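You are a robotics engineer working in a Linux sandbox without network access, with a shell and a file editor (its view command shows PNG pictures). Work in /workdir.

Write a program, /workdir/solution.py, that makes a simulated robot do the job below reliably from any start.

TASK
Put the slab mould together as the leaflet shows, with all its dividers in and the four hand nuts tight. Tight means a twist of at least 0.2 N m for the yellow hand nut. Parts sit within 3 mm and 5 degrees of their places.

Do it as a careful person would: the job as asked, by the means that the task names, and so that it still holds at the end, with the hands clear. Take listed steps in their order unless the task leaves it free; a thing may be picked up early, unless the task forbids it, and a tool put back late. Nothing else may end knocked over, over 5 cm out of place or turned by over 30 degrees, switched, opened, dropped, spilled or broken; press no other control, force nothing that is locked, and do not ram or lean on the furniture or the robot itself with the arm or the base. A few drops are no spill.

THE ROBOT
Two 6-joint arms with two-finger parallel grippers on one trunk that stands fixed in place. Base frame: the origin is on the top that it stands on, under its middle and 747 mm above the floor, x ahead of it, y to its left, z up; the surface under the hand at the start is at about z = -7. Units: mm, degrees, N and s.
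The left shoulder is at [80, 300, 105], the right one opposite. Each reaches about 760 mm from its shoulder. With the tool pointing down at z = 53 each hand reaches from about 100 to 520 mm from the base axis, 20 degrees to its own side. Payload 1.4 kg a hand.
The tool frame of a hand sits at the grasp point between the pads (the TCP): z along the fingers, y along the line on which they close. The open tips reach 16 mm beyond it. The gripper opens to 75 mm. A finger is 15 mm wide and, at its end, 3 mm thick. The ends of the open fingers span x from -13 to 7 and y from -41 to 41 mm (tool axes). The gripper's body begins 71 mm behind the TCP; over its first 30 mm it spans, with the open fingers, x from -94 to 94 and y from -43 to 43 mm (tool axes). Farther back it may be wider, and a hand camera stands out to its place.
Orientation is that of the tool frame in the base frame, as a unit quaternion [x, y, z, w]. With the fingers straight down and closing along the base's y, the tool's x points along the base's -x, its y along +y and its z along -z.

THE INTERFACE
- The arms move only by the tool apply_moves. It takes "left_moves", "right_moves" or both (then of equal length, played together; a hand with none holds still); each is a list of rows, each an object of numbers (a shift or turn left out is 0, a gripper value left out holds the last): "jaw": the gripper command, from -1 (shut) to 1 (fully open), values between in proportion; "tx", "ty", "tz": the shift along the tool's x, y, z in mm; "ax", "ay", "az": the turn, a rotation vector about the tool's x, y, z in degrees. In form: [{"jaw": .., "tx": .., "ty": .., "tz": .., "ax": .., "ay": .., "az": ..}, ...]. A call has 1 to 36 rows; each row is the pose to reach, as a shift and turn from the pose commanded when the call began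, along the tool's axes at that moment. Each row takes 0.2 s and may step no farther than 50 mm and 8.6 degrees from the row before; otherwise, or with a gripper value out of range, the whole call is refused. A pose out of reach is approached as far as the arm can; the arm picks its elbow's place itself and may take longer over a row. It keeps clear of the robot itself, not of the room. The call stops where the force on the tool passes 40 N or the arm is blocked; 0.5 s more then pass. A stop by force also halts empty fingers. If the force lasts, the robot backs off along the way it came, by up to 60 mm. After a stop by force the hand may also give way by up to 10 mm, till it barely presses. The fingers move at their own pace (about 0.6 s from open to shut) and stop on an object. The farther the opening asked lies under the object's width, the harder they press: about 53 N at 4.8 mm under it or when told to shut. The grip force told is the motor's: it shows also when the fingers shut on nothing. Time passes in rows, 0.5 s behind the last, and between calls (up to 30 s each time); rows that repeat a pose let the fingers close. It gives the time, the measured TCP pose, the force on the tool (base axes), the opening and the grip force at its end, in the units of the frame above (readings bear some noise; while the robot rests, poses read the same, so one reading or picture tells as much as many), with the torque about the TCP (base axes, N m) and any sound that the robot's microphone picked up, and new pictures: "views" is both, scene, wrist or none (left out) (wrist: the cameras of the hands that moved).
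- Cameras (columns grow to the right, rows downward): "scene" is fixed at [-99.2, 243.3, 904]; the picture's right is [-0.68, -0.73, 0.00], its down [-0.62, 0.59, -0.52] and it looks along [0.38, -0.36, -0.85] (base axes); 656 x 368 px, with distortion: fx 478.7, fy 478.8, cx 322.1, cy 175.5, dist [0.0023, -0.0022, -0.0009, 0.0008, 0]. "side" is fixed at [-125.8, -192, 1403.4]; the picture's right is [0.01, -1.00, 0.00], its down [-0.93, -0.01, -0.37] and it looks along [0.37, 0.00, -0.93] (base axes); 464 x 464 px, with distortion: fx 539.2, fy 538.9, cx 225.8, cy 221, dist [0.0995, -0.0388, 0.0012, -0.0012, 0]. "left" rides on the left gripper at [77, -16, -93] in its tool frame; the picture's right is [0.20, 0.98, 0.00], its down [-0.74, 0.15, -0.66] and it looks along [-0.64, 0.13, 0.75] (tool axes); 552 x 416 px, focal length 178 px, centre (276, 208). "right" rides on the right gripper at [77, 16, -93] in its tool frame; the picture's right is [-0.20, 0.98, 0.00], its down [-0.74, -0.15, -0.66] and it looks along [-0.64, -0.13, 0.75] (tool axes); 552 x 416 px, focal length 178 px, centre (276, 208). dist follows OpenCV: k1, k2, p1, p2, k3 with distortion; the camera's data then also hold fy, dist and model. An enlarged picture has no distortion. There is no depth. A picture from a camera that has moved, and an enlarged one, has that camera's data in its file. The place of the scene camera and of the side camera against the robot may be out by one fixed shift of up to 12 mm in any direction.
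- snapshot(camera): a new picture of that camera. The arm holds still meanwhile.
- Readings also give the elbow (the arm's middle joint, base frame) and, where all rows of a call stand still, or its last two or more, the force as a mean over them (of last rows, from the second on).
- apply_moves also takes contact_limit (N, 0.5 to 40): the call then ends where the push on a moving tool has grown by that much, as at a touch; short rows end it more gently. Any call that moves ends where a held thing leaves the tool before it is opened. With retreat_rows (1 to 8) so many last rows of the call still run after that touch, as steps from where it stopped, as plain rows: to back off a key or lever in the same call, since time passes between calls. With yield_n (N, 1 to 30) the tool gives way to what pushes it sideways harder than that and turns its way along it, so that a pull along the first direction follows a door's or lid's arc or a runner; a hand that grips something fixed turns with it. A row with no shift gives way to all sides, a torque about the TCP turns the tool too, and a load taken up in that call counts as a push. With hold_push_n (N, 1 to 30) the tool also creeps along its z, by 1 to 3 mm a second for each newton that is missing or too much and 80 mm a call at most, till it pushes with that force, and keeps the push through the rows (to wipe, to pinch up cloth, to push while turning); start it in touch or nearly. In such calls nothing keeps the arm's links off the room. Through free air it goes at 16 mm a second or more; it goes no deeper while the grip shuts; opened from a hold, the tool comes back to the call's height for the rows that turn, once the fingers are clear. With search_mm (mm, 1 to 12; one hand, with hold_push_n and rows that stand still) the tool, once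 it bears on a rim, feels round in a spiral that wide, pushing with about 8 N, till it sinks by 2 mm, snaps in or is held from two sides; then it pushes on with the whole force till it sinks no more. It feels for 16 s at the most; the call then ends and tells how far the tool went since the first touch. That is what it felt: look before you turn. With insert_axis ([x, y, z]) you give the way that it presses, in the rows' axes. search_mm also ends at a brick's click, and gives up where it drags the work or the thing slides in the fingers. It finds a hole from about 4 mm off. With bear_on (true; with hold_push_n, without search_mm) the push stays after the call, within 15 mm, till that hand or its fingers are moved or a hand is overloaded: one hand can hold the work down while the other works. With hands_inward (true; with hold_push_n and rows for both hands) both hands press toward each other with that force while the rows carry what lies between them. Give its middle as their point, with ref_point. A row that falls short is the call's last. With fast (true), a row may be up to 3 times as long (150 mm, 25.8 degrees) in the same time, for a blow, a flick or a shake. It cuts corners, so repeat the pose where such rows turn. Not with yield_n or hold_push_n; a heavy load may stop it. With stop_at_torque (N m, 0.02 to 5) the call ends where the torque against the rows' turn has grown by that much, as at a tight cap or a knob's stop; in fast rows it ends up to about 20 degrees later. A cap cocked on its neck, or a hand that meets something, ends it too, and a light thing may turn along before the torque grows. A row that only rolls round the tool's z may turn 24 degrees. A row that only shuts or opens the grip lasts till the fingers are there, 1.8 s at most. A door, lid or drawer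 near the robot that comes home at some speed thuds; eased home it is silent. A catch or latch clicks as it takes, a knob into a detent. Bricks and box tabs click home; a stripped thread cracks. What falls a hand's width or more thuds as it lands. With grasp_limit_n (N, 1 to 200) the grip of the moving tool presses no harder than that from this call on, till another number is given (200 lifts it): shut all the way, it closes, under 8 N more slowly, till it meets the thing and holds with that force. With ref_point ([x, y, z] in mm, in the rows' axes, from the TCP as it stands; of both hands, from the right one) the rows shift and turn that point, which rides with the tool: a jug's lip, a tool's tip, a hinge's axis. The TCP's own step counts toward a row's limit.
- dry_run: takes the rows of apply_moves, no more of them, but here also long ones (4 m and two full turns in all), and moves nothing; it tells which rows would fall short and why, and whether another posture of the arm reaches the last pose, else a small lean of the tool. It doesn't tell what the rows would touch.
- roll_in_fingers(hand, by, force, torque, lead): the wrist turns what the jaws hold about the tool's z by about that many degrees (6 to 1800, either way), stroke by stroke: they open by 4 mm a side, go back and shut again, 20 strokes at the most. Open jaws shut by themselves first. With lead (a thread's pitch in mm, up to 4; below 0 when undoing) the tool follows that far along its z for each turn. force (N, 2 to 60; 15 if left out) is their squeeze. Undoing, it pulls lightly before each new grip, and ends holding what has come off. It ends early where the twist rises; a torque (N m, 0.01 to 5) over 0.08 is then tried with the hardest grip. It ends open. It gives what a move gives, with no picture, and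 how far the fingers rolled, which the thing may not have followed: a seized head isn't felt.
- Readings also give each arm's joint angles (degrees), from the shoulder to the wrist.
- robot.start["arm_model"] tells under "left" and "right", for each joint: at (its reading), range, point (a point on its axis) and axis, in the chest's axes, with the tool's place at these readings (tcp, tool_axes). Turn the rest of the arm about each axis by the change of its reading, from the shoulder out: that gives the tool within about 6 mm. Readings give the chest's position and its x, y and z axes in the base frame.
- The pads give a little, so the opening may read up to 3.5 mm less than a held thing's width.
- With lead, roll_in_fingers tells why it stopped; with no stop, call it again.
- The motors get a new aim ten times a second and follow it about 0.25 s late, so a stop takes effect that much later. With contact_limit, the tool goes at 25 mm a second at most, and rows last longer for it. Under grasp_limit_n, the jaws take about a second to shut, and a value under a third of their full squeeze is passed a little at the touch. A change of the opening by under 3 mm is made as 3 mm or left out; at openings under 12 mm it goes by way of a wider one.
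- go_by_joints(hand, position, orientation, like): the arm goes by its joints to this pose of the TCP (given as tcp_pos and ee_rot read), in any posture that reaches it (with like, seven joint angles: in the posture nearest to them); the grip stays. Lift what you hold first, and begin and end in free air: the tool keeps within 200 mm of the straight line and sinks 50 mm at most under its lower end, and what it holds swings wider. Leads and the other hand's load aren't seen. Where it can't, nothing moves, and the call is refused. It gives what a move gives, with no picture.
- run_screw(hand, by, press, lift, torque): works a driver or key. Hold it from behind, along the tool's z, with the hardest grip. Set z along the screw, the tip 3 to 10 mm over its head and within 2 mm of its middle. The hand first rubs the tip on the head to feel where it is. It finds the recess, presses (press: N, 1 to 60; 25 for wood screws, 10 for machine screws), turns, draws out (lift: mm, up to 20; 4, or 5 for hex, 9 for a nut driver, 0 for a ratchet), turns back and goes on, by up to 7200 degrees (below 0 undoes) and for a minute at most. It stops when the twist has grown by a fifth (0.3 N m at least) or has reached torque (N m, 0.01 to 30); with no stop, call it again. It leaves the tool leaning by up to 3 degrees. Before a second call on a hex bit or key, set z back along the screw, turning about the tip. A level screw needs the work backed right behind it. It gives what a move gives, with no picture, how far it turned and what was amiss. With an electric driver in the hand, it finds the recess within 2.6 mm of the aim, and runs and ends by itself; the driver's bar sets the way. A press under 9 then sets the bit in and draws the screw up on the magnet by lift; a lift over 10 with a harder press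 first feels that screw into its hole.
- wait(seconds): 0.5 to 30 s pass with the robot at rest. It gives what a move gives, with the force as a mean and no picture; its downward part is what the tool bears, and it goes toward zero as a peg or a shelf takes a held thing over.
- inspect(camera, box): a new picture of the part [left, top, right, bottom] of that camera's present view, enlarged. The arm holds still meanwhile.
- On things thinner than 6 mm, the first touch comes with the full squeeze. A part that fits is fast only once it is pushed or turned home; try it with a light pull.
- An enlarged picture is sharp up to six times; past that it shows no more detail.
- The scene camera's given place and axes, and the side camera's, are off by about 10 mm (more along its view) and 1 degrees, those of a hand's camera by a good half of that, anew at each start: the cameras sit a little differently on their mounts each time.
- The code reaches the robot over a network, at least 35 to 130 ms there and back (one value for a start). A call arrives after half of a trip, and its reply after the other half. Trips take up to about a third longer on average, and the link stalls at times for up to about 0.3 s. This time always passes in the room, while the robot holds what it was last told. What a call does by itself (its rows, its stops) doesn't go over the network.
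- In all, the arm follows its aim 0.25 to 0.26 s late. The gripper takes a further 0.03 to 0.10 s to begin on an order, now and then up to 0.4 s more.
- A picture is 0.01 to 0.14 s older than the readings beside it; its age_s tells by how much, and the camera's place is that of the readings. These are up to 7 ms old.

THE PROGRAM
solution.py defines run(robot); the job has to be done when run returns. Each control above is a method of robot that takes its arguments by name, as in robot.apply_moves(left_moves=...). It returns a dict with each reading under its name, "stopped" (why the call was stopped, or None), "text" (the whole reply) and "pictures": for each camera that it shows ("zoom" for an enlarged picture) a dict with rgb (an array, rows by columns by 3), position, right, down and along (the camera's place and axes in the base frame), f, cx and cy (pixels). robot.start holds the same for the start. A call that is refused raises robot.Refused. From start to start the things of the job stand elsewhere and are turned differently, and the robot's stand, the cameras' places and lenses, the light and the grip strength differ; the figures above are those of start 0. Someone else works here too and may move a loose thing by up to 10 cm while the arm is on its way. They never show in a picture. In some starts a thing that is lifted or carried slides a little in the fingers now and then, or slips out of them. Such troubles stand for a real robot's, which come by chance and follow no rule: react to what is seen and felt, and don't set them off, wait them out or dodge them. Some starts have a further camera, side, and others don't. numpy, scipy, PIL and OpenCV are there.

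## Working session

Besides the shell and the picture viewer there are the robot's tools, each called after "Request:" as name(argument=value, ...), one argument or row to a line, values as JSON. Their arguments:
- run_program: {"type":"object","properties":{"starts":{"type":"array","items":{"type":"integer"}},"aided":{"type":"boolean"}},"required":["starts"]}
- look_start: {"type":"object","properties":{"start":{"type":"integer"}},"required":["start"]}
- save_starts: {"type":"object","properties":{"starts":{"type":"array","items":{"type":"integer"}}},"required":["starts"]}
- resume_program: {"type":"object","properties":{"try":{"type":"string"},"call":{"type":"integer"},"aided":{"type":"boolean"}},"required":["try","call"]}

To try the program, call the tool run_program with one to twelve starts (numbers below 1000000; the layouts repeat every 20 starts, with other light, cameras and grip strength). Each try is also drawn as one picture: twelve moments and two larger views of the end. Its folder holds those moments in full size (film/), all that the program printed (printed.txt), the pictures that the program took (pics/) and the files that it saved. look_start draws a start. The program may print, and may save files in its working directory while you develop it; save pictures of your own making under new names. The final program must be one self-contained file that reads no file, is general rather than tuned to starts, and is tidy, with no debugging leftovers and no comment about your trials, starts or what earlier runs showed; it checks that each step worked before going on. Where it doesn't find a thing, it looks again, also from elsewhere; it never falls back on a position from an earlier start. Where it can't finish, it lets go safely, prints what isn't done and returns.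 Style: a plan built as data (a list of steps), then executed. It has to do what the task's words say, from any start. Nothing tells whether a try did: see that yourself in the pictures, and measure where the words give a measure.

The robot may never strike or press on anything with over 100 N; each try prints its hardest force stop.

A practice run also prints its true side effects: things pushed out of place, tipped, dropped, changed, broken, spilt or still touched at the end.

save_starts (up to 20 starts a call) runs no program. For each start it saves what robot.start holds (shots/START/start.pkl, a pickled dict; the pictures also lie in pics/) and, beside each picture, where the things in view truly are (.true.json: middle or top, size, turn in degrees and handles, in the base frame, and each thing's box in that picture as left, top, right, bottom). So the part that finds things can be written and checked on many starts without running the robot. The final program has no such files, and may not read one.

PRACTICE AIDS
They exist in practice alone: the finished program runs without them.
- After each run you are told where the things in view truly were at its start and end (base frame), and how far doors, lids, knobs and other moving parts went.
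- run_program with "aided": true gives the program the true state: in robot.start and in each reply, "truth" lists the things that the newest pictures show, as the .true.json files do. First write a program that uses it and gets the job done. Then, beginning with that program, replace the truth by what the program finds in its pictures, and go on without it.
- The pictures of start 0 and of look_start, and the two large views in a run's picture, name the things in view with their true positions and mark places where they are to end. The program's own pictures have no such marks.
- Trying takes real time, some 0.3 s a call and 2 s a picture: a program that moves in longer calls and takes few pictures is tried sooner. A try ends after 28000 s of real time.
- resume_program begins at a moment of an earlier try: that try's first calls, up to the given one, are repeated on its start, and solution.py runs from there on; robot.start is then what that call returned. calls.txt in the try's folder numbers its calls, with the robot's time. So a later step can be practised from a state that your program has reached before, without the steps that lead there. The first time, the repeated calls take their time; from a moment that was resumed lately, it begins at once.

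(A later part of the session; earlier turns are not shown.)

```bash
cd /workdir && cat src/d_arm.py src/e_survey.py
```

```text
# ---------------------------------------------------------------- the arms

SIDES = {"left": 1, "right": -1}
UPPER_ARM, FOREARM, WRIST, HAND = 264.0, (-60.0, 0.0, 245.0), 74.0, np.array([44.0, 0.0, 166.2])
LINKS = [Shape(None, [box]) for box in ([(-38, 38), (-45, 45), (-40, 300)], [(-95, 30), (-40, 40), (-35, 280)],
                                        [(-42, 42), (-42, 42), (-35, 115)])]
STRAIGHT_ELBOW = 13.8
# Balls (x, y, z, radius) that stand for the left hand and wrist; rods (end, end, radius) for the feet and the mast.
HAND_BALLS = np.array([(90, -19, -109, 18), (0, 22, 4, 16), (0, -22, 4, 16), (-22, 0, -60, 57), (-54, 0, -77, 60)])
WRIST_BALLS = np.array([(-77, -19, 61, 26), (-27, 3, 11, 52)])
ROBOT_RODS = [*(((60, y, 0), (60, y, 102), 61) for y in (300, -300)),
              *(((60, y - 73, 24), (60, y + 73, 24), 43) for y in (300, -300)),
              ((4, 0, 0), (4, 0, 58), 38), ((6, 0, 58), (-168, 0, 584), 19)]
JOINT_LOW = np.array([-135.0, -45.0, 20.0, -86.0, 8.0, -116.0])
JOINT_HIGH = np.array([135.0, 110.0, 168.0, 86.5, 172.0, 116.0])
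HOME = np.array([0.0, 26, 72, 83, 90, 0])
PARKED = np.array([-60.0, -20, 108, 85, 90, -100])
# Swings of the joints that die away, so that friction leaves the arm close to its aim.
DITHER = np.outer([0.55, -0.47, 0.39, -0.31, 0.23, -0.15, 0.08, 0.0], [1, 1, -1, 1, 1, 1])
BACKLASH = 0.11
ROW_MM, ROW_DEGREES, MOST_ROWS = 35.0, 8.0, 36
AHEAD = (138, 0, 414, 208)
FINGERTIPS = (172, 110, 380, 267)
TIP_CORNER, TIP_OUTSIDE = (5.0, 0.0, 14.0), 1.5


def hinge(axis, angles, offset=(0, 0, 0)):
    angles = np.radians(angles)
    T = np.zeros(np.shape(angles) + (4, 4))
    a, b = (axis + 1) % 3, (axis + 2) % 3
    T[..., axis, axis] = T[..., 3, 3] = 1
    T[..., a, a] = T[..., b, b] = np.cos(angles)
    T[..., b, a], T[..., a, b] = np.sin(angles), -np.sin(angles)
    T[..., :3, 3] = offset
    return T


def arm_root(side):
    return np.array([60.1, 300.0 * side, 105.1])


def link_frames(side, q):
    """The frames of the shoulder, the elbow, the wrist and the tool."""
    q = np.moveaxis(np.asarray(q, float), -1, 0)
    shoulder = hinge(2, -side * q[0], arm_root(side)) @ hinge(1, q[1], (20, 0, 0))
    elbow = shoulder @ hinge(1, q[2], (0, 0, UPPER_ARM))
    wrist = elbow @ hinge(1, q[3], FOREARM)
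    tool = wrist @ hinge(0, -side * (q[4] - 90), (0, 0, WRIST)) @ hinge(2, -side * q[5]) @ shift(*HAND)
    return shoulder, elbow, wrist, tool


def forward(side, q):
    return link_frames(side, q)[-1]


def backward(side, T):
    """Joint angles for tool poses; not a number where the arm is too short."""
    knuckle = T[..., :3, 3] - T[..., :3, :3] @ HAND - arm_root(side)
    heading = np.degrees(np.arctan2(knuckle[..., 1], knuckle[..., 0]))
    M = hinge(1, -180.0) @ hinge(2, -heading) @ T
    pitch = np.pi + np.arctan2(M[..., 0, 2], M[..., 2, 2])
    out = np.hypot(knuckle[..., 0], knuckle[..., 1]) - 20 - WRIST * np.sin(pitch)
    up = knuckle[..., 2] - WRIST * np.cos(pitch)
    length = norm(FOREARM)
    cosine = (out ** 2 + up ** 2 - UPPER_ARM ** 2 - length ** 2) / (2 * UPPER_ARM * length)
    bend = np.arccos(np.where(np.abs(cosine) <= 1, cosine, np.nan))
    shoulder = np.arctan2(out, up) - np.arctan2(length * np.sin(bend), UPPER_ARM + length * np.cos(bend))
    elbow = bend - np.arctan2(FOREARM[0], FOREARM[2])
    return np.degrees(np.stack([
        -side * np.radians(heading), shoulder, elbow, pitch - shoulder - elbow,
        np.pi / 2 + side * np.arcsin(np.clip(M[..., 1, 2], -1, 1)),
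        -side * np.arctan2(M[..., 1, 0], M[..., 1, 1])], -1))


def room_to_robot(q, balls=None):
    """Millimetres that the hand and wrist, or balls in the tool's frame, have to spare toward the rest of the robot.

    It is reckoned for the left arm, of which the right one is a mirror image; the other arm is taken to be parked.
    """
    shoulder, elbow, wrist, tool = link_frames(1, q)
    groups = [(tool, HAND_BALLS), (wrist, WRIST_BALLS)] if balls is None else [(tool, balls)]
    middles = np.concatenate([b[:, :3] @ T[..., :3, :3].swapaxes(-1, -2) + T[..., None, :3, 3] for T, b in groups], -2)
    radii = np.concatenate([b[:, 3] for _, b in groups])
    other = [T[:3, 3] for T in link_frames(-1, PARKED)]
    room = np.inf
    for a, b, radius in (*ROBOT_RODS, (shoulder[..., None, :3, 3], elbow[..., None, :3, 3], 34),
                         (other[0], other[1], 33), (other[1], other[2], 52)):
        rod, off = np.subtract(b, a), middles - a
        share = np.clip((off * rod).sum(-1) / np.square(rod).sum(-1), 0, 1)
        room = np.minimum(room, (norm(off - share[..., None] * rod, axis=-1) - radii).min(-1) - radius)
    return room


def slack(q):
    """Degrees to the nearest end of a joint's range; below zero where there is no such posture."""
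    return np.nan_to_num(np.minimum(q - JOINT_LOW, JOINT_HIGH - q).min(-1), nan=-99.0)


def leeway(q):
    """The joints' slack, or less where the hand comes near the robot itself."""
    least = np.array(slack(q))
    least[least > 0] = np.minimum(least[least > 0], (room_to_robot(q[least > 0]) - 5) / 3)
    return least


def reach_left(q):
    """Millimetres by which the arm can still stretch."""
    return (UPPER_ARM + norm(FOREARM)) * (1 - np.cos(np.radians(q[..., 2] - STRAIGHT_ELBOW) / 2))


def sag(q):
    """What the arm's weight adds to the joint angles, unseen by the motors."""
    upper, fore, hand, aside = np.moveaxis(np.sin(np.radians(np.concatenate(
        [np.cumsum(q[..., 1:4], -1) - (0, STRAIGHT_ELBOW, 0), q[..., 4:5] - 90], -1))), -1, 0)
    return np.stack([0 * hand, 0.32 * upper + 0.19 * fore + 0.05 * hand, 0.14 * fore + 0.04 * hand,
                     0.2 * hand + 0.12 * np.tanh(12 * hand), -0.25 * aside - 0.05 * np.tanh(12 * aside), 0 * hand], -1)


def stray(side, q, offsets):
    """The readings make up for how the joints' offsets shift the tool at home, but less so as the arm stretches."""
    at_home = (forward(side, HOME + offsets) - forward(side, HOME))[:3, 3]
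    heading, half_bend = np.radians(-side * q[..., 0]), np.radians(np.maximum(q[..., 2] - STRAIGHT_ELBOW, 1) / 2)
    slant = np.radians(q[..., 1]) + half_bend
    outward = np.stack([np.sin(slant) * np.cos(heading), np.sin(slant) * np.sin(heading), np.cos(slant)], -1)
    strain = np.hypot(outward @ at_home / (68 * np.sin(half_bend)), norm(at_home) / 120) ** 4
    return at_home * (strain / (1 + strain))[..., None]


def tool_pose(p, yaw=0.0, tilt=0.0, lean=0.0):
    """Fingers down, the camera looking along yaw; tilt swings the tips forward and lean to the left."""
    return hinge(2, yaw, p) @ hinge(0, lean) @ hinge(1, 180.0 - tilt)


def between(A, B, share):
    return pose(A[:3, :3] @ rot(share * rotvec(A[:3, :3].T @ B[:3, :3])), A[:3, 3] + share * (B[:3, 3] - A[:3, 3]))


class Link:
    """The robot, with its newest readings."""

    def __init__(self, robot):
        self.robot = robot
        self.readings = dict(robot.start)
        self.fixed_cameras = [c for c in ("scene", "side") if c in robot.start["pictures"]]

    def act(self, control, **arguments):
        try:
            reply = getattr(self.robot, control)(**arguments)
        except self.robot.Refused as refusal:
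            raise Trouble(f"the robot refused a move: {refusal}") from None
        self.readings.update(reply)
        return reply

    def view(self, camera, box=None):
        if box is None:
            return View(self.robot.snapshot(camera=camera)["pictures"][camera])
        return View(self.robot.inspect(camera=camera, box=[int(b) for b in box])["pictures"]["zoom"])


class Arm:
    """One arm, with a model of how its readings err that is learnt from what its camera sees.

    The errors are a twist of the arm's root, an offset for each joint and a twist of the camera's mount.
    """

    PRIOR = np.array([30, 30, 15, 1.2, 1.2, 2, 2, 2, 2, 5, 5, 5, 8, 8, 10, 0.6, 0.6, 0.6])

    def __init__(self, link, name):
        self.link, self.name, self.side = link, name, SIDES[name]
        self.aim = self.read_pose()
        self.jaw = 75.0
        self.trim = np.zeros(6)
        self.given_mount = inv(self.aim) @ link.view(name).pose
        self.forget()

    def forget(self):
        self.errors = np.zeros(18)
        self.errors_cov = spread(*self.PRIOR)
        self.sightings = []
        self.tips = []
        self.cast = np.ones(3)
        self.calibrate()

    def read(self, what):
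        return np.array(self.link.readings[f"{self.name}_{what}"], float)

    def read_pose(self):
        return pose(Rotation.from_quat(self.read("ee_rot")).as_matrix(), self.read("tcp_pos"))

    def state(self):
        """The joint readings less the first joint's backlash, and what the tool's finer reading adds to them."""
        q = np.delete(self.read("joint angles"), 2)
        finer = self.read("tcp_pos") - forward(self.side, q)[:3, 3]
        q[0] -= np.clip(0.7 * (backward(self.side, self.aim)[0] - q[0]), -BACKLASH, BACKLASH)
        return np.r_[q, finer]

    def opening(self):
        return float(self.read("grip_width"))

    def model(self, state, errors):
        q = state[..., :6] + errors[6:12]
        T = forward(self.side, q + sag(q))
        T[..., :3, 3] += stray(self.side, q, errors[6:12])
        if state.shape[-1] > 6:
            T[..., :3, 3] += state[..., 6:]
        return self.root(errors) @ T

    def root(self, errors):
        at = shift(*arm_root(self.side))
        return at @ twist(errors[:6]) @ inv(at)

    def mount(self, errors=None):
        return self.given_mount @ twist((self.errors if errors is None else errors)[12:])

    def tool(self, q=None):
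        """Where the tool truly is, now or at these joint readings."""
        return self.model(self.state() if q is None else np.asarray(q, float), self.errors)

    def bodies(self):
        """Blocks that stand for the arm where it is now."""
        frames = link_frames(self.side, self.state()[:6] + self.errors[6:12])
        return [*(Body(shape, self.root(self.errors) @ frame) for shape, frame in zip(LINKS, frames)),
                Body(Shape(None, hand_boxes(self.opening(), self.side) + (-1, 1)), self.tool())]

    def joints_for(self, T):
        goal = inv(self.root(self.errors)) @ T
        aim = goal.copy()
        for _ in range(5):
            q = backward(self.side, aim)
            q -= sag(q)
            aim[..., :3, 3] = goal[..., :3, 3] - stray(self.side, q, self.errors[6:12])
        return q - self.errors[6:12]

    def aimed_joints(self):
        q = backward(self.side, self.aim)
        return self.state()[:6] if np.isnan(q).any() else q

    # ---- learning the errors

    def misfit(self, errors):
        usual = backward(self.side, tool_pose((380, 220 * self.side, 90)))
        parts = [errors / self.PRIOR, (self.model(usual, errors) - forward(self.side, usual))[:3, 3] / 20]
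        to_camera = inv(self.mount(errors))
        for point, seen in self.tips:
            local = apply(to_camera, point)
            parts.append((local[:2] / local[2] - seen) / 0.0015)
        if self.sightings:
            states, cameras, whiteners = map(np.array, zip(*self.sightings))
            D = inv(cameras) @ self.model(states, errors) @ self.mount(errors)
            gaps = np.c_[D[:, :3, 3], Rotation.from_matrix(D[:, :3, :3]).as_rotvec(degrees=True)]
            parts.append(np.einsum("nij,nj->ni", whiteners, gaps).ravel())
        return np.concatenate(parts)

    def calibrate(self):
        for _ in range(5):
            r = self.misfit(self.errors)
            J = np.array([self.misfit(self.errors + 0.01 * e) - r for e in np.eye(18)]).T / 0.01
            weight = np.ones(len(r))
            if len(self.sightings) > 3:
                sizes = np.square(r[-6 * len(self.sightings):].reshape(-1, 6)).sum(1)
                weight[-6 * len(self.sightings):] = np.repeat(1 / (1 + sizes / 25), 6)
            self.errors_cov = inv(J.T @ (J * weight[:, None]))
            self.errors = self.errors - self.errors_cov @ J.T @ (weight * r)

    def play(self):
        """How far backlash leaves the camera from where the model puts it, in the camera's frame."""
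        return carried(inv(self.mount()), spread(0.45, 0.45, 0.45, 0.15, 0.15, 0.15))

    def camera_slopes(self, state):
        def camera(errors):
            return self.model(state, errors) @ self.mount(errors)

        back = inv(camera(self.errors))
        return np.array([untwist(back @ camera(self.errors + 0.01 * e)) for e in np.eye(18)]).T / 0.01

    def camera_cov(self, state):
        J = self.camera_slopes(state)
        return J @ self.errors_cov @ J.T + self.play()

    def add_sighting(self, state, camera, cov):
        self.sightings.append((state, camera, np.linalg.cholesky(inv(cov + self.play())).T))
        self.calibrate()

    def sight_fingertips(self):
        """Learns the camera's place on the hand from the dark fingertips, seen against wood."""
        view = self.view(FINGERTIPS)
        view.pose = self.mount()
        opening = self.opening()
        points = [np.add(TIP_CORNER, (0, s * (opening / 2 + TIP_OUTSIDE), 0)) for s in (-1, 1)]
        red = cv2.GaussianBlur(view.rgb[..., 0], (0, 0), 1.0)
        warm = red - cv2.GaussianBlur(view.rgb[..., 2], (0, 0), 1.0)
        dark = (red < 0.62 * np.percentile(red, 80)) & (warm < 0.45 * np.percentile(warm, 80))
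        labels, _ = ndimage.label(ndimage.binary_opening(dark, iterations=2))
        found = []
        for point in points:
            expected = view.project(point)
            onward = view.project(point + (0, 0, 1)) - expected
            near = np.argwhere(labels > 0)[:, ::-1]
            near = near[norm(near - expected, axis=1) < 85]
            if len(near) < 300:
                return False
            names = labels[near[:, 1], near[:, 0]]
            finger = near[names == np.bincount(names).argmax()]
            reach = finger @ onward / norm(onward)
            found.append(finger[reach > reach.max() - 3].mean(0))
        span, expected = found[1] - found[0], view.project(points[1]) - view.project(points[0])
        if abs(norm(span) / norm(expected) - 1) > 0.15 or span @ expected < 0.999 * norm(span) * norm(expected):
            return False
        self.tips += [(point, (pixel - view.centre) / view.f) for point, pixel in zip(points, found)]
        self.calibrate()
        return True

    # ---- looking

    def view(self, box=None):
        """A picture of the hand's camera, placed in the room."""
        view = self.link.view(self.name, box)
        view.state, view.opening = self.state(), self.opening()
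        view.rgb /= self.cast
        self.place_view(view)
        return view

    def come_to_rest(self):
        for _ in range(4):
            before = self.read("tcp_pos")
            self.link.act("wait", seconds=0.5)
            if norm(self.read("tcp_pos") - before) < 0.25:
                break

    def look(self, *boxes):
        self.come_to_rest()
        return [self.view(box) for box in (None, *boxes)]

    def place_view(self, view, camera=None):
        view.pose = self.tool(view.state) @ self.mount() if camera is None else camera
        view.cov = self.camera_cov(view.state)
        margin = 1.0 if self.tips else 9.0
        fingers = Shape(None, hand_boxes(view.opening, self.side)[:-1] + (-margin, margin))
        view.screens = [Body(fingers, view.pose @ inv(self.mount()))]

    # ---- moving

    def send(self, aims, **options):
        """Plays poses, given as the robot reads them, one to a row. Tells why it stopped early, if it did."""
        for first in range(0, len(aims), MOST_ROWS):
            batch = aims[first:first + MOST_ROWS]
            rows = [dict(zip(("tx", "ty", "tz", "ax", "ay", "az"), untwist(inv(self.aim) @ T).tolist()),
                         jaw=self.jaw / 37.5 - 1) for T in batch]
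            reply = self.link.act("apply_moves", **{f"{self.name}_moves": rows}, **options)
            self.aim = batch[-1]
            if reply["stopped"] or "out of reach" in reply["text"]:
                self.aim = self.read_pose()
                if "left the tool" in (reply["stopped"] or ""):
                    raise Slipped(f"the {self.name} hand lost what it held")
                return reply["stopped"] or f"the {self.name} arm fell short"
        return None

    def steps(self, postures, mm=ROW_MM, degrees=ROW_DEGREES):
        """Postures, a row apart, along straight lines in joint space through the given ones."""
        way = []
        for a, b in zip(postures, postures[1:]):
            fine = forward(self.side, np.linspace(a, b, 21))
            moves = inv(fine[:-1]) @ fine[1:]
            angles = np.degrees(Rotation.from_matrix(moves[:, :3, :3]).magnitude())
            count = int(20 * max(norm(moves[:, :3, 3], axis=1).max() / mm, angles.max() / degrees)) + 1
            way += list(np.linspace(a, b, count + 1)[1:])
        return np.array(way)

    def follow(self, postures, **options):
        postures = np.array(postures)
        if (slack(postures) < -3).any():
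            raise Trouble(f"the {self.name} arm can't reach there")
        stop = self.send(forward(self.side, np.clip(postures, JOINT_LOW - 1, JOINT_HIGH + 1)), **options)
        if stop:
            raise Trouble(stop)

    def swing(self, *postures):
        self.trim = np.zeros(6)
        way = self.steps([self.aimed_joints(), *postures])
        self.follow([*np.clip(way, JOINT_LOW, JOINT_HIGH), way[-1]])

    def line(self, *goals, mm=12.0):
        """Postures that take the aim along straight lines through true tool poses."""
        way, start = [], self.tool(self.aimed_joints() - self.trim)
        for goal in goals:
            step = untwist(inv(start) @ goal)
            count = int(max(norm(step[:3]) / mm, norm(step[3:]) / 6.0)) + 1
            way += [between(start, goal, (i + 1) / count) for i in range(count)]
            start = goal
        return self.joints_for(np.array(way)) + self.trim

    def slide(self, *goals, mm=12.0):
        self.follow(self.line(*goals, mm=mm))

    def settle(self, goal, within=0.6, tries=3):
        """Brings the tool itself to a pose, trimming the aim against its load. Gives the distance left."""
        for attempt in range(tries):
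            way = self.line(goal, mm=8)
            self.follow([*way, *(way[-1] + DITHER)])
            self.trim += (self.joints_for(goal) - self.joints_for(self.tool())) * (0.8 if attempt == 0 else 0.5)
            self.trim = np.clip(self.trim, -2, 2)
            off = untwist(inv(goal) @ self.tool())
            if norm(off) < within:
                break
        return norm(off)

    def relax(self):
        """Takes the aim back to where the tool is, so that it presses on nothing."""
        here = self.tool()
        self.trim = np.zeros(6)
        self.slide(here)
        return here

    def back_off(self, height):
        """Frees the fingers and raises the hand, drawing it in or tilting it where the arm can't go straight up."""
        here = self.relax()
        if self.jaw < self.opening() - 2:
            self.grip(min(self.opening() + 10, 75))
        q = np.clip(self.aimed_joints(), JOINT_LOW, JOINT_HIGH)
        way = []
        for rise in np.arange(8, height - here[2, 3] + 8, 8):
            higher = self.joints_for(shift(z=rise) @ here)
            q = np.clip(q - (0, 1, 0, 0, 0, 0) if np.isnan(higher).any() else higher, JOINT_LOW, JOINT_HIGH)
            way.append(q)
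        if way:
            self.swing(*way)

    def grip(self, opening, force=200):
        self.jaw = float(opening)
        self.send([self.aim] * 2, grasp_limit_n=force)
        return self.opening()

    def twist_on(self, place):
        """The torque, in N m, with which a thing resists being turned clockwise about its z axis."""
        axis = self.read_pose() @ inv(self.tool()) @ place
        lever = (self.read("tcp_pos") - axis[:3, 3]) / 1000
        return float((self.read("moment") + np.cross(lever, self.read("wrist_force"))) @ axis[:3, 2])


# ---------------------------------------------------------------- finding the plate and learning the arms

TABLE_TINT = np.array([0.97, 1.0, 1.03])


class Grid:
    """Square cells over the table; the first index runs along x."""

    def __init__(self, cell, low=(-40, -920), high=(780, 920)):
        self.cell, self.low = cell, np.array(low, float)
        self.xy = np.stack(np.meshgrid(*[np.arange(a, b, cell) for a, b in zip(low, high)], indexing="ij"), -1)
        self.shape = self.xy.shape[:2]

    def points(self, z):
        return np.dstack([self.xy, np.full(self.shape, z)])

    def place(self, index):
        return self.low + self.cell * np.asarray(index, float)

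    def window(self, xy, radius):
        return tuple(slice(*np.maximum((c + np.array([-radius, radius])) / self.cell, 0).astype(int))
                     for c in xy[:2] - self.low)

    def paint(self, image, points, value):
        """Fills the outline of the points."""
        outline = np.round((points[:, 1::-1] - self.low[::-1]) / self.cell * 16).astype(np.int32)
        return cv2.fillConvexPoly(image, cv2.convexHull(outline), float(value), shift=4)

    def at(self, values, xy):
        index = np.clip(np.round((xy[..., :2] - self.low) / self.cell).astype(int), 0, np.subtract(self.shape, 1))
        return values[index[..., 0], index[..., 1]]


def hue_sat_value(rgb):
    return np.moveaxis(cv2.cvtColor(np.asarray(rgb, np.float32), cv2.COLOR_RGB2HSV), -1, 0)


def plate_in(view):
    """The plate's rough pose in a fixed camera's picture: the largest patch of bright wood of its size."""
    grid = Grid(4.0, (0, -650), (700, 650))
    pixels = view.project(grid.points(PLATE_TOP))
    hue, sat, value = hue_sat_value(view.colours(pixels))
    wood = (np.abs(hue - 38) < 11) & (sat > 0.28) & view.shows(pixels)
    if wood.sum() < 500:
        return []
    wood = (wood * np.minimum(value / np.percentile(value[wood], 70), 1) ** 2).astype(np.float32)
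    span = np.arange(-55, 56) * grid.cell
    patch = np.stack(np.meshgrid(span, span, [0], indexing="ij"), -1)[:, :, 0]
    found = []
    for yaw in range(0, 180, 2):
        x, y, _ = np.abs(np.moveaxis(apply(turn(z=-yaw), patch), -1, 0))
        groove = ((np.abs(y - 86.5) < 8) & (x < 151)) | ((np.abs(x - 115.5) < 8) & (y < 80))
        pattern = np.where((x < 162) & (y < 106), 1.0 - 2.5 * groove, -1.0 * ((x < 178) & (y < 122)))
        match = cv2.filter2D(wood, -1, pattern.astype(np.float32), borderType=cv2.BORDER_CONSTANT)
        found.append((match.max(), yaw, np.unravel_index(match.argmax(), grid.shape)))
    return [shift(*grid.place(index)) @ turn(z=yaw) for _, yaw, index in sorted(found, reverse=True)[:3]]


def box_round(view, points, margin):
    pixels = view.project(points)
    return np.r_[np.maximum(pixels.min(0) - margin, 0), np.minimum(pixels.max(0) + margin, view.size)]


def corners(shape, margin=0.0):
    return np.array(list(itertools.product(*zip(shape.low - margin, shape.high + margin))))


def find_plate(link, least_support):
    fits = []
    for camera in link.fixed_cameras:
        view = link.view(camera)
        guesses = plate_in(view)
        if guesses:
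            close = link.view(camera, box_round(view, apply(guesses[0], corners(PLATE)), 12))
            fits += [fit_pose([close], [Body(PLATE, HERE)], guess, spread(8, 8, 0.1, 0.6, 0.6, 2)) for guess in guesses]
    fits = [fit for fit in fits if fit.support > least_support and fit.count > 150]
    if not fits:
        return None
    best = max(fits, key=lambda fit: fit.support).pose
    return shift(*best[:2, 3]) @ turn(z=yaw_of(best))


def locate_camera(arm, views, bodies, frame, doubt=2.0):
    """Fits bodies of known pose to the hand's views. Gives the fit, and the camera's pose that follows from it."""
    to_frame = inv(frame) @ views[0].pose
    fit = fit_pose(views, bodies, frame, carried(to_frame, doubt * arm.camera_cov(views[0].state)))
    return fit, frame @ inv(fit.pose) @ views[0].pose


def learn_from_plate(arm, views, plate):
    bodies = [Body(PLATE, HERE)]
    for view in views:
        arm.place_view(view)
    fit, camera = locate_camera(arm, views, bodies, plate, 1.0 if len(arm.sightings) < 1 else 3.0)
    for view in views:
        arm.place_view(view, camera)
        view.screens.append(Body(STUD_SET, plate))
    fit = fit_pose(views, bodies, plate, spread(20, 20, 20, 8, 8, 8), search=0)
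    if fit.support < 0.72 or fit.count < (350 if len(arm.sightings) < 2 else 200):
        return False
    to_camera = inv(camera) @ fit.pose
    arm.add_sighting(views[0].state, plate @ inv(to_camera), carried(to_camera, fit.cov))
    return True


def colour_cast(views, plate):
    """A camera's tint, taking the table round the plate for grey."""
    ring = np.array([(x, y, 0) for x in range(-300, 301, 10) for y in range(-250, 251, 10)])
    ring = apply(plate, ring[(np.abs(ring[:, :2]) > PLATE.high[:2] + 15).any(1)])
    tints = [np.zeros((1, 3))]
    for view in views:
        pixels = view.project(ring)
        seen = view.shows(pixels) & unhidden(view.pose[:3, 3], ring, view.screens + [Body(PLATE, plate)])
        colours = view.colours(pixels)[seen]
        tints.append(np.log((colours[colours.max(1) < 150] + 1) / TABLE_TINT))
    tints = np.concatenate(tints)
    tints -= tints.mean(1, keepdims=True)
    usual = np.zeros(3)
    for width in (0.3, 0.15, 0.08, 0.05, 0.05):
        usual = np.average(tints, 0, np.exp(-np.square((tints - usual) / width).sum(1)) + 1e-12)
    return np.exp(usual)


def high_postures(arm, plate):
    """Many postures with the hand well above everything on the table, on the plate's side of the arm."""
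    rng = np.random.default_rng(0)
    count = 6000
    places = rng.uniform((170, -220, 135), (390, 220, 200), (count, 3))
    places[:, 1] += np.clip(plate[1, 3] + 60 * arm.side, 300 * arm.side - 300, 300 * arm.side + 300)
    T = tool_pose(places, rng.uniform(-150, 150, count), rng.uniform(-8, 28, count), rng.uniform(-15, 15, count))
    q = arm.joints_for(T)
    return q[(leeway(q) > 3) & (q[:, 1] > -25)]


def plate_viewpoints(arm, plate):
    """The high postures from which the hand's camera sees most of the plate."""
    q = high_postures(arm, plate)
    marks = np.c_[apply(plate, PLATE.samples[::12, 0]), np.ones(len(PLATE.samples[::12]))]
    x, y, z, _ = np.moveaxis(inv(arm.tool(q) @ arm.mount()) @ marks.T, 1, 0)
    seen = ((np.abs(x) < 1.2 * z) & (y > -1.1 * z) & (y < -0.2 * z)).mean(1)
    best = np.argsort(-seen)[:150]
    return list(q[best[seen[best] > 0.6 * seen.max()]])


def fingertip_viewpoints(arm, plate):
    """The high postures in which the hand's camera sees the fingertips against the plate."""
    q = high_postures(arm, plate)
    T = inv(plate) @ arm.tool(q)
    eye = (T @ arm.mount())[:, :3, 3:]
    rays = (T @ np.array([(5, s * 30, z, 1) for s in (1, -1) for z in (22, -5)]).T)[:, :3] - eye
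    spots = eye + rays * (PLATE_TOP - eye[:, 2:]) / np.minimum(rays[:, 2:], -1e-3)
    return q[np.argsort((np.abs(spots[:, :2]) - [[107], [78]]).max((1, 2)))[:6]]


def learn_arm(arm, plate):
    """Looks at the plate from the postures that tell most, till the arm's errors are known."""
    def sight_from(posture):
        arm.swing((arm.aimed_joints() + posture) / 2 - (0, 8, 0, 0, 0, 0), posture)
        views = arm.look(AHEAD)
        if learn_from_plate(arm, views, plate):
            taken.append(views[0])

    taken = []
    postures = plate_viewpoints(arm, plate)
    slopes = [arm.camera_slopes(q) for q in postures]
    arm.jaw = 50.0
    for _ in range(min(24, len(postures))):
        gain = [np.linalg.slogdet(J @ arm.errors_cov @ J.T + arm.play())[1] for J in slopes]
        choice = int(np.argmax(gain)) if arm.sightings else 0
        slopes.pop(choice)
        sight_from(postures.pop(choice))
        if len(arm.sightings) >= 10:
            break
    if len(arm.sightings) < 6:
        raise Trouble(f"the {arm.name} hand's camera did not make out the plate")
    arm.cast = colour_cast(taken, plate)
    for posture in fingertip_viewpoints(arm, plate):
        sight_from(posture)
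        if arm.sight_fingertips():
            break
```

```bash
cd /workdir && cat src/f_detect.py src/f_fallen.py
```

```text
# ---------------------------------------------------------------- finding the loose parts

TABLE = Grid(2.0)
# For each material: its hue, how far the hue may stray, and its least and greatest saturation.
COLOURS = {"wood": (36, 14, 0.25, 0.75), "white": (0, 181, 0.0, 0.2), "teal": (186, 25, 0.22, 1.0),
           "pink": (338, 24, 0.17, 1.0), "rust": (18, 10, 0.35, 1.0), "yellow": (45, 10, 0.58, 1.0),
           "glaring yellow": (52, 8, 0.38, 1.0)}


class Part:
    def __init__(self, kind, where):
        self.kind, self.shape, self.pose = kind, kind.shape, where


def coloured(rgb, material):
    hue, sat, _ = hue_sat_value(rgb)
    middle, stray, least, most = COLOURS[material]
    return (np.abs(wrap(hue - middle)) < stray) & (sat >= least) & (sat <= most)


def disc(diameter):
    cells = int(diameter / TABLE.cell) // 2 * 2 + 1
    return cv2.getStructuringElement(cv2.MORPH_ELLIPSE, (cells, cells))


def standing(T, level):
    return shift(*T[:2, 3], level) @ turn(z=yaw_of(T))


def clear_of_hand(view):
    """For each pixel a weight that fades out toward the fingers and the picture's rim."""
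    mask = np.pad(np.ones(view.size[::-1] - 2, np.uint8), 1)
    hand = view.screens[0]
    for box in hand.shape.boxes:
        pixels = view.project(apply(hand.pose, list(itertools.product(*box))))
        cv2.fillConvexPoly(mask, cv2.convexHull(np.clip(pixels, -3000, 3000).astype(np.int32)), 0)
    return np.minimum(cv2.distanceTransform(mask, cv2.DIST_L2, 3) / 12, 1)


def laid_flat(view, z):
    """The table's cells near a view, the colours that they show at height z, and the weights of these."""
    eye = view.pose[:3, 3]
    window = TABLE.window(eye, 2.2 * (eye[2] - z))
    points = TABLE.points(z)[window]
    pixels = view.project(points).astype(np.float32)
    steepness = (eye[2] - z) / norm(points - eye, axis=2)
    weight = cv2.remap(clear_of_hand(view), pixels, None, cv2.INTER_LINEAR)
    return window, view.colours(pixels), weight * view.f * np.maximum(steepness - 0.41, 0) ** 2


def table_brightness(colours, weight):
    greys = colours[(weight > 0) & coloured(colours, "white"), 1]
    return np.clip(np.percentile(greys, 20), 35, 130) if len(greys) > 500 else 75


def top_view(views, z):
    """The table as seen from above, blended from many views so that what lies at height z is sharp.

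    The table itself comes out with a brightness of about 1.
    """
    total = np.zeros(TABLE.shape + (4,), np.float32)
    for view in views:
        window, colours, weight = laid_flat(view, z)
        total[window] += np.dstack([colours * (weight / table_brightness(colours, weight))[..., None], weight])
    return total[..., :3] / (total[..., 3:] + 1e-6)


def strip_guesses(top, shape, count):
    """Places and turns at which a bright line in the top view has the length of this shape."""
    length, width, _ = shape.high - shape.low
    light = top.max(2) * coloured(top, shape.material)
    ridge = cv2.morphologyEx(light, cv2.MORPH_TOPHAT, disc(width + (40 if width > 20 else 10)))
    crest = (light > 0.85 * cv2.dilate(light, disc(12))) & (light > 0.7 * cv2.dilate(light, np.ones((61, 61))))
    votes = np.clip((ridge / (light + 0.01) - 0.04) / 0.12, 0, 1) * crest
    xy, votes = TABLE.xy[votes > 0], votes[votes > 0]
    guesses = []
    while len(guesses) < count and len(xy) > 20:
        best = (0, None)
        for yaw in np.arange(0, 180, 1.5):
            turned = xy @ rot((0, 0, yaw))[:2, :2]
            corner = turned.min(0) - (length, 2 * width)
            index = np.round((turned - corner) / (4, 2)).astype(int)
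            size = index.max(0) + (int(length / 4), int(width))
            cells = np.bincount(index @ (size[1], 1), votes, size.prod()).reshape(size).astype(np.float32)
            across, along = int(width / 2) // 2 * 2 + 1, int(length / 4) // 2 * 2 + 1
            inside, longer = [cv2.boxFilter(cells, -1, (across, n), normalize=False) for n in (along, along + 12)]
            score = (2 * inside - longer) / (2 * across * along)
            if score.max() > best[0]:
                middle = corner + np.multiply(np.unravel_index(score.argmax(), size), (4, 2))
                best = (score.max(), turn(z=yaw) @ shift(*middle))
        if best[0] < 0.2:
            break
        guesses.append(best[1])
        rest = (np.abs(apply(inv(best[1]), np.c_[xy, 0 * votes])[:, :2]) > (length / 2, width / 2 + 5)).any(1)
        xy, votes = xy[rest], votes[rest]
    return guesses


def nut_guesses(top, count):
    yellow = coloured(top, "yellow") | coloured(top, "glaring yellow")
    share = cv2.filter2D(yellow.astype(np.float32), -1, disc(22) / disc(22).sum())
    guesses = []
    while len(guesses) < count and share.max() > 0.4:
        xy = TABLE.place(np.unravel_index(share.argmax(), TABLE.shape))
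        guesses.append(shift(*xy))
        share[TABLE.window(xy, 20)] = 0
    return guesses


def resting_cov(view, T, mm, degrees):
    """Doubt about how a thing that stands level at about T appears in a view."""
    return spread(mm, mm, 0.8, 0.3, 0.3, degrees) + carried(inv(T) @ view.pose, 3 * view.cov)


def screened(views, bodies):
    """Copies of the views in which these bodies hide what lies behind them."""
    views = [copy.copy(view) for view in views]
    for view in views:
        view.screens = view.screens + list(bodies)
    return views


def best_views(views, part, count):
    def worth(view):
        points = apply(part.pose, Edges(view, [Body(part.shape, HERE)], part.pose, stride=3).points)
        depth = apply(inv(view.pose), points)[:, 2]
        return np.sum(np.sqrt(view.f / depth) * (view.pose[2, 3] / norm(points - view.pose[:3, 3], axis=1)))

    return sorted(views, key=worth, reverse=True)[:count]


def confirm(views, kind, guess):
    """Tries a guess, each way round, against the edges in the best views. Gives its support and the part."""
    guess = standing(guess, np.mean(kind.levels))
    views = best_views(views, Part(kind, guess), 4)
    bodies = [Body(kind.shape, HERE)]
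    turns, doubt = {360: ((0, 180), 1.0), 180: ((0,), 1.0), 60: ((0, 20, 40), 8.0)}[kind.period]
    rise = np.std(kind.levels)
    found = []
    for yaw in turns:
        T = guess @ turn(z=yaw)
        fits = [fit_pose([view], bodies, T, resting_cov(view, T, 3, doubt) + spread(4, 0, rise, 0, 0, 0))
                for view in views]
        T = max(fits, key=lambda fit: fit.count).pose
        fit = fit_pose(views, bodies, standing(T, T[2, 3]), spread(2, 2, 1 + rise, 0.3, 0.3, doubt), search=0)
        alone = np.average([f.support for f in fits], weights=[f.count + 1e-3 for f in fits])
        level = min(kind.levels, key=lambda z: abs(z - fit.pose[2, 3]))
        found.append((0.7 * alone + 0.3 * fit.support, Part(kind, standing(fit.pose, level))))
    return max(found, key=lambda pair: pair[0])


def overlap(a, b):
    spine = apply(inv(b.pose) @ a.pose, np.linspace(a.shape.low * (1, 0, 0), a.shape.high * (1, 0, 0), 30))
    return (np.abs(spine[:, :2]) < b.shape.high[:2] + 1).all(1).any()


def find_parts(views, kind, allowed, others):
    """The parts of this kind that show in the views within the allowed cells, the surest first."""
    allowed = allowed.astype(np.uint8)
    for other in others:
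        TABLE.paint(allowed, apply(other.pose, corners(other.shape, 4)), 0)
    top = top_view(views, np.mean(kind.levels) + kind.shape.high[2]) * allowed[..., None]
    count = len(kind.seats) + 2
    guesses = nut_guesses(top, count) if kind.shape is NUT else strip_guesses(top, kind.shape, count)
    tried = sorted([confirm(screened(views, others), kind, guess) for guess in guesses], key=lambda pair: -pair[0])
    parts = []
    for support, part in tried:
        if 0.35 < support < 0.75:
            neighbours = [p for s, p in tried if s > 0.5 and not overlap(part, p)]
            support, part = confirm(screened(views, [*others, *neighbours]), kind, part.pose)
        if support > (0.58 if kind.shape.high[1] < 3 else 0.66) and not any(overlap(part, p) for p in parts):
            parts.append(part)
    return parts


def mould_guesses(views, bodies, before):
    """The mould's earlier pose, and then poses round it at which the tops of its parts lie on their colours."""
    yield before
    span = np.arange(-180, 181, 6)
    x, y, yaw = np.reshape(np.meshgrid(span, span, np.arange(-36, 37, 3)), (3, -1))
    poses = before @ hinge(2, yaw, np.c_[x, y, 0 * x])
    score = np.zeros(len(poses))
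    for shape in {body.shape for body in bodies} & {PLATE, LONG_WALL, SHORT_WALL, LONG_DIVIDER, CLAMP_BAR}:
        rim = shape.samples[np.isclose(shape.samples[:, 0, 2], shape.high[2])][::8]
        inner = rim[:, 0] - min(shape.high[1], 5) * (rim[:, 2] + rim[:, 3]) * (1, 1, 0)
        points = np.concatenate([apply(body.pose, inner) for body in bodies if body.shape is shape])
        top = top_view(views, points[0, 2])
        shown = coloured(top, shape.material) & (top.max(2) > (1.5 if shape.material == "white" else 0.9))
        shown = cv2.GaussianBlur(shown.astype(np.float32), (0, 0), 1.5)
        score += np.mean([TABLE.at(shown, poses @ np.r_[point, 1]) for point in points], 0)
    for _ in range(4):
        best = score.argmax()
        yield poses[best]
        score[(np.hypot(x - x[best], y - y[best]) < 13) & (np.abs(yaw - yaw[best]) < 5)] = 0


def find_leaflet(views, top, plate):
    """The middle of the line on which the leaflet's stand meets the table behind the plate; x points into it."""
    light = top.max(2)[::2, ::2]
    pale = np.where(light > 1.5, 1, -1.0 * (light > 0.1)).astype(np.float32)
    away = TABLE.xy[::2, ::2] - plate[:2, 3]
    behind = (away[..., 0] > 70) & (away[..., 0] < 300) & (np.abs(away[..., 1]) < 300)
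    span = np.arange(-70, 71) * 2 * TABLE.cell
    patch = np.stack(np.meshgrid(span, span, [0], indexing="ij"), -1)[:, :, 0]
    found = []
    for askew in np.arange(-24, 25, 1.5):
        yaw = wrap(yaw_of(plate) - 90, 180) + askew
        x, y, _ = np.moveaxis(apply(turn(z=-yaw), patch), -1, 0)
        board = (x >= 0) & (x < 70) & (np.abs(y) < LEAFLET_HALF)
        rim = (x > -16) & (x < 30) & (np.abs(y) < LEAFLET_HALF + 30)
        pattern = np.where(board, 1.0, -1.0 * rim).astype(np.float32)
        match = cv2.filter2D(pale, -1, pattern, borderType=cv2.BORDER_CONSTANT) * behind
        found.append((match.max() * (1 - 0.02 * min(abs(askew), 6)), yaw, np.unravel_index(match.argmax(), match.shape)))
    _, yaw, index = max(found)
    guess = shift(*TABLE.place(2 * np.array(index))) @ turn(z=yaw)
    board = Body(LEAFLET, shift(z=3) @ turn(y=-np.degrees(np.arctan(LEAFLET_SLOPE))))
    views = screened(best_views(views, Body(LEAFLET, guess @ board.pose), 3), [])
    for view in views:
        view.rgb = cv2.morphologyEx(view.rgb, cv2.MORPH_CLOSE, np.ones((5, 5)))
    fit = max((fit_pose(views, [board], guess @ shift(x) @ turn(z=yaw), spread(15, 12, 1, 0.3, 0.5, 4), len(views))
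               for x in (0, -50) for yaw in (0, -12, 12)), key=lambda fit: fit.count)
    return standing(fit.pose, 0) if fit.support > 0.5 else guess


def beyond_sides(top, plate):
    """The cells beside the table: on each side, those past the clearest long, straight step in brightness."""
    step = np.abs(cv2.filter2D(np.log(top.max(2) + 0.05), -1, np.float32([[1, 0, 0, 0, -1]])))
    x, y = np.meshgrid(np.arange(20, 600, 6), TABLE.xy[0, :, 1])
    slopes = np.arange(-0.2, 0.2, 0.004)
    steps = np.array([np.percentile(TABLE.at(step, np.dstack([x, y + slope * x])), 30, 1) for slope in slopes])
    beyond = np.zeros(TABLE.shape, bool)
    for side in SIDES.values():
        i, j = np.unravel_index((steps * (side * (y[:, 0] - plate[1, 3]) > 300)).argmax(), steps.shape)
        if steps[i, j] > 0.14:
            beyond |= side * (TABLE.xy @ (-slopes[i], 1) - y[j, 0]) > -10
    return beyond


def beyond_far_edge(bare):
    """The cells behind the table, where the room's wall stands."""
    table = cv2.morphologyEx(bare, cv2.MORPH_OPEN, disc(14))
    ends = np.c_[(table * TABLE.xy[..., 0]).max(0), TABLE.xy[0, :, 1]]
    found = []
    for slope in np.arange(-0.2, 0.2, 0.004):
        reach = ends[ends[:, 0] > 500] @ (1, slope)
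        found += [((np.abs(reach - x) < 5).sum(), x, slope) for x in reach[::8]]
    votes, x, slope = max(found, default=(0, 0, 0))
    return (TABLE.xy @ (1, slope) > x + 6) & (votes > 100)


def find_racks(top, plate, parts):
    """The cells taken up by the wooden racks."""
    wood = (coloured(top, "wood") & (top.max(2) > 0.9)).astype(np.uint8)
    TABLE.paint(wood, apply(plate, corners(PLATE, 8)), 0)
    for part in parts:
        if part.pose[2, 3] == 0:
            TABLE.paint(wood, apply(part.pose, corners(part.shape, 8)), 0)
    wood = cv2.morphologyEx(wood, cv2.MORPH_OPEN, disc(6))
    for part in parts:
        if part.pose[2, 3] == RACK_FLOOR and part.shape is not LONG_WALL:
            TABLE.paint(wood, apply(part.pose, list(itertools.product((-70, 70), (-20, 20), [0]))), 1)
    labels, count = ndimage.label(cv2.morphologyEx(wood, cv2.MORPH_CLOSE, disc(60)))
    racks = np.zeros(TABLE.shape, np.uint8)
    for label in range(1, count + 1):
        if (labels == label).sum() > 1000:
            TABLE.paint(racks, cv2.boxPoints(cv2.minAreaRect(TABLE.xy[labels == label].astype(np.float32))), 1)
    for part in parts:
        if part.pose[2, 3] == RACK_FLOOR:
            TABLE.paint(racks, apply(part.pose, list(itertools.product((-70, 70), (-22, 22), [0]))), 1)
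    return racks


# ---------------------------------------------------------------- finding parts that have fallen

ROOM = Grid(3.0)
LAYERS = np.arange(0, 126, ROOM.cell)


def painted(view, material):
    """The pixels that show this material."""
    mask = coloured(view.rgb, material)
    if material == "white":
        return mask & (view.rgb[..., 1] > 1.4 * table_brightness(*laid_flat(view, 0)[1:]))
    return mask | coloured(view.rgb, "glaring yellow") if material == "yellow" else mask


def voxels_of(points):
    return np.moveaxis((points - (*ROOM.low, 0)) / ROOM.cell, -1, 0)


def stray_colour(views, material, allowed, others):
    """For each voxel over the table, from -1 to 1, how well the views agree that an unknown thing of this material is there."""
    alike = [Body(Shape(None, b.shape.boxes + (-3, 3)), b.pose) for b in others if b.shape.material == material]
    votes, verdicts = np.zeros((*ROOM.shape, len(LAYERS)), np.uint8), []
    for view in views:
        verdict = np.where(painted(view, material), 0.4, -1).astype(np.float32)
        pixels = np.argwhere((verdict > 0) & (clear_of_hand(view) > 0))[:, ::-1]
        eye, ground = view.pose[:3, 3], view.on_level(pixels, 0)
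        stray = TABLE.at(allowed, ground) & (norm(ground - eye, axis=1) < 3 * eye[2])
        stray[stray] = unhidden(eye, ground[stray], alike)
        verdict[pixels[stray, 1], pixels[stray, 0]] = 1
        verdicts.append(verdict)
        for z in LAYERS:
            index = np.round(voxels_of(view.on_level(pixels[stray], z))).astype(int)
            votes[tuple(np.clip(index.T, 0, np.subtract(votes.shape, 1)).T)] += 1
    near = ndimage.maximum_filter(votes >= 3, 3)
    points = np.argwhere(near) * ROOM.cell + (*ROOM.low, 0)
    total, seen = np.zeros((2, len(points)))
    for view, verdict in zip(views, verdicts):
        eye, pixels = view.pose[:3, 3], np.round(view.project(points)).astype(int)
        shown = view.shows(pixels) & (norm(points - eye, axis=1) < 3 * (eye[2] - points[:, 2]))
        shown[shown] = unhidden(eye, points[shown], [*view.screens, *others])
        total[shown] += verdict[pixels[shown, 1], pixels[shown, 0]]
        seen += shown
    agreement = np.full(votes.shape, -1, np.float32)
    agreement[near] = total / (seen + 1)
    return agreement


def lay_into(agreement, points, guess):
    """Moves some points from a guessed pose to where they lie best within the voxels that are agreed on."""
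    rng = np.random.default_rng(0)
    best, doubt = guess, spread(np.ptp(points[:, 0]) / 12, 6, 6, 15, 4, 4)
    for _ in range(12):
        twists = rng.multivariate_normal(np.zeros(6), doubt, 300)
        turned = points @ Rotation.from_rotvec(twists[:, 3:], degrees=True).as_matrix().swapaxes(1, 2)
        index = voxels_of(apply(best, turned + twists[:, None, :3]))
        scores = ndimage.map_coordinates(agreement, index, order=1, mode="grid-constant", cval=-1).mean(1)
        good = twists[np.argsort(-scores)[:30]]
        best, doubt = best @ twist(good.mean(0)), 0.4 * doubt + 0.6 * np.cov(good.T)
    return scores.max(), best


def blobs_in(agreement):
    """The middles and main axes of the largest blobs of voxels that are agreed on."""
    worth = np.maximum(agreement - 0.55, 0)
    labels = ndimage.label(ndimage.maximum_filter(worth > 0, 3))[0] * (worth > 0)
    sizes = np.bincount(labels.ravel(), worth.ravel())
    for label in np.argsort(-sizes)[:3]:
        if sizes[label] > 2:
            points = np.argwhere(labels == label) * ROOM.cell + (*ROOM.low, 0)
            axes = np.linalg.svd(points - points.mean(0), full_matrices=False)[2].T
            yield pose(axes * np.linalg.det(axes), points.mean(0))


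def find_fallen(views, kind, allowed, others):
    """A part of this kind that lies anyhow, on the table or on other things; None if none shows."""
    body = Body(kind.shape, shift(z=-kind.shape.high[2] / 2))
    agreement = stray_colour(views[::2], kind.shape.material, allowed, others)
    points = apply(body.pose, kind.shape.samples[::len(kind.shape.samples) // 100, 0])
    guesses = [lay_into(agreement, points, blob @ turn(x=roll))
               for blob in blobs_in(agreement) for roll in range(0, 180, 45)]
    if not guesses:
        return None
    guess = max(guesses, key=lambda pair: pair[0])[1]
    views = best_views(screened(views, others), Part(kind, guess @ body.pose), 6)

    def best_of(poses, count):
        fits = [fit_pose(views, [body], T, spread(4, 3, 3, 7, 1.5, 1.5), len(views)) for T in poses]
        return sorted(fits, key=lambda fit: -fit.support)[:count]

    if kind.shape is NUT:
        poses = [shift(*guess[:3, 3]) @ turn(z=yaw) @ turn(x=roll) for yaw in (0, 20, 40) for roll in (0, 180)]
    else:
        poses = [guess @ turn(x=roll) for roll in range(0, 180, 30)]
    fits = best_of([shift(z=-z) @ T for z in (0, kind.shape.high[2] / 4 + 2) for T in poses], 2)
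    for changes in ((HERE, shift(9), shift(-9), turn(x=20), turn(x=-20)), (HERE, turn(x=180))):
        fits = best_of([fit.pose @ change for fit in fits for change in changes], 2)
    T = fits[0].pose
    alone = [fit_pose([view], [body], T, carried(inv(T) @ view.pose, view.cov), 0) for view in views]
    support = np.average([fit.support for fit in alone], weights=[fit.count + 1e-3 for fit in alone])
    note("! fallen", kind.name, support, fits[0].support, fits[0].count, T[:3, 3], T[2, :3])
    return Part(kind, T @ body.pose) if support > 0.5 else None
```

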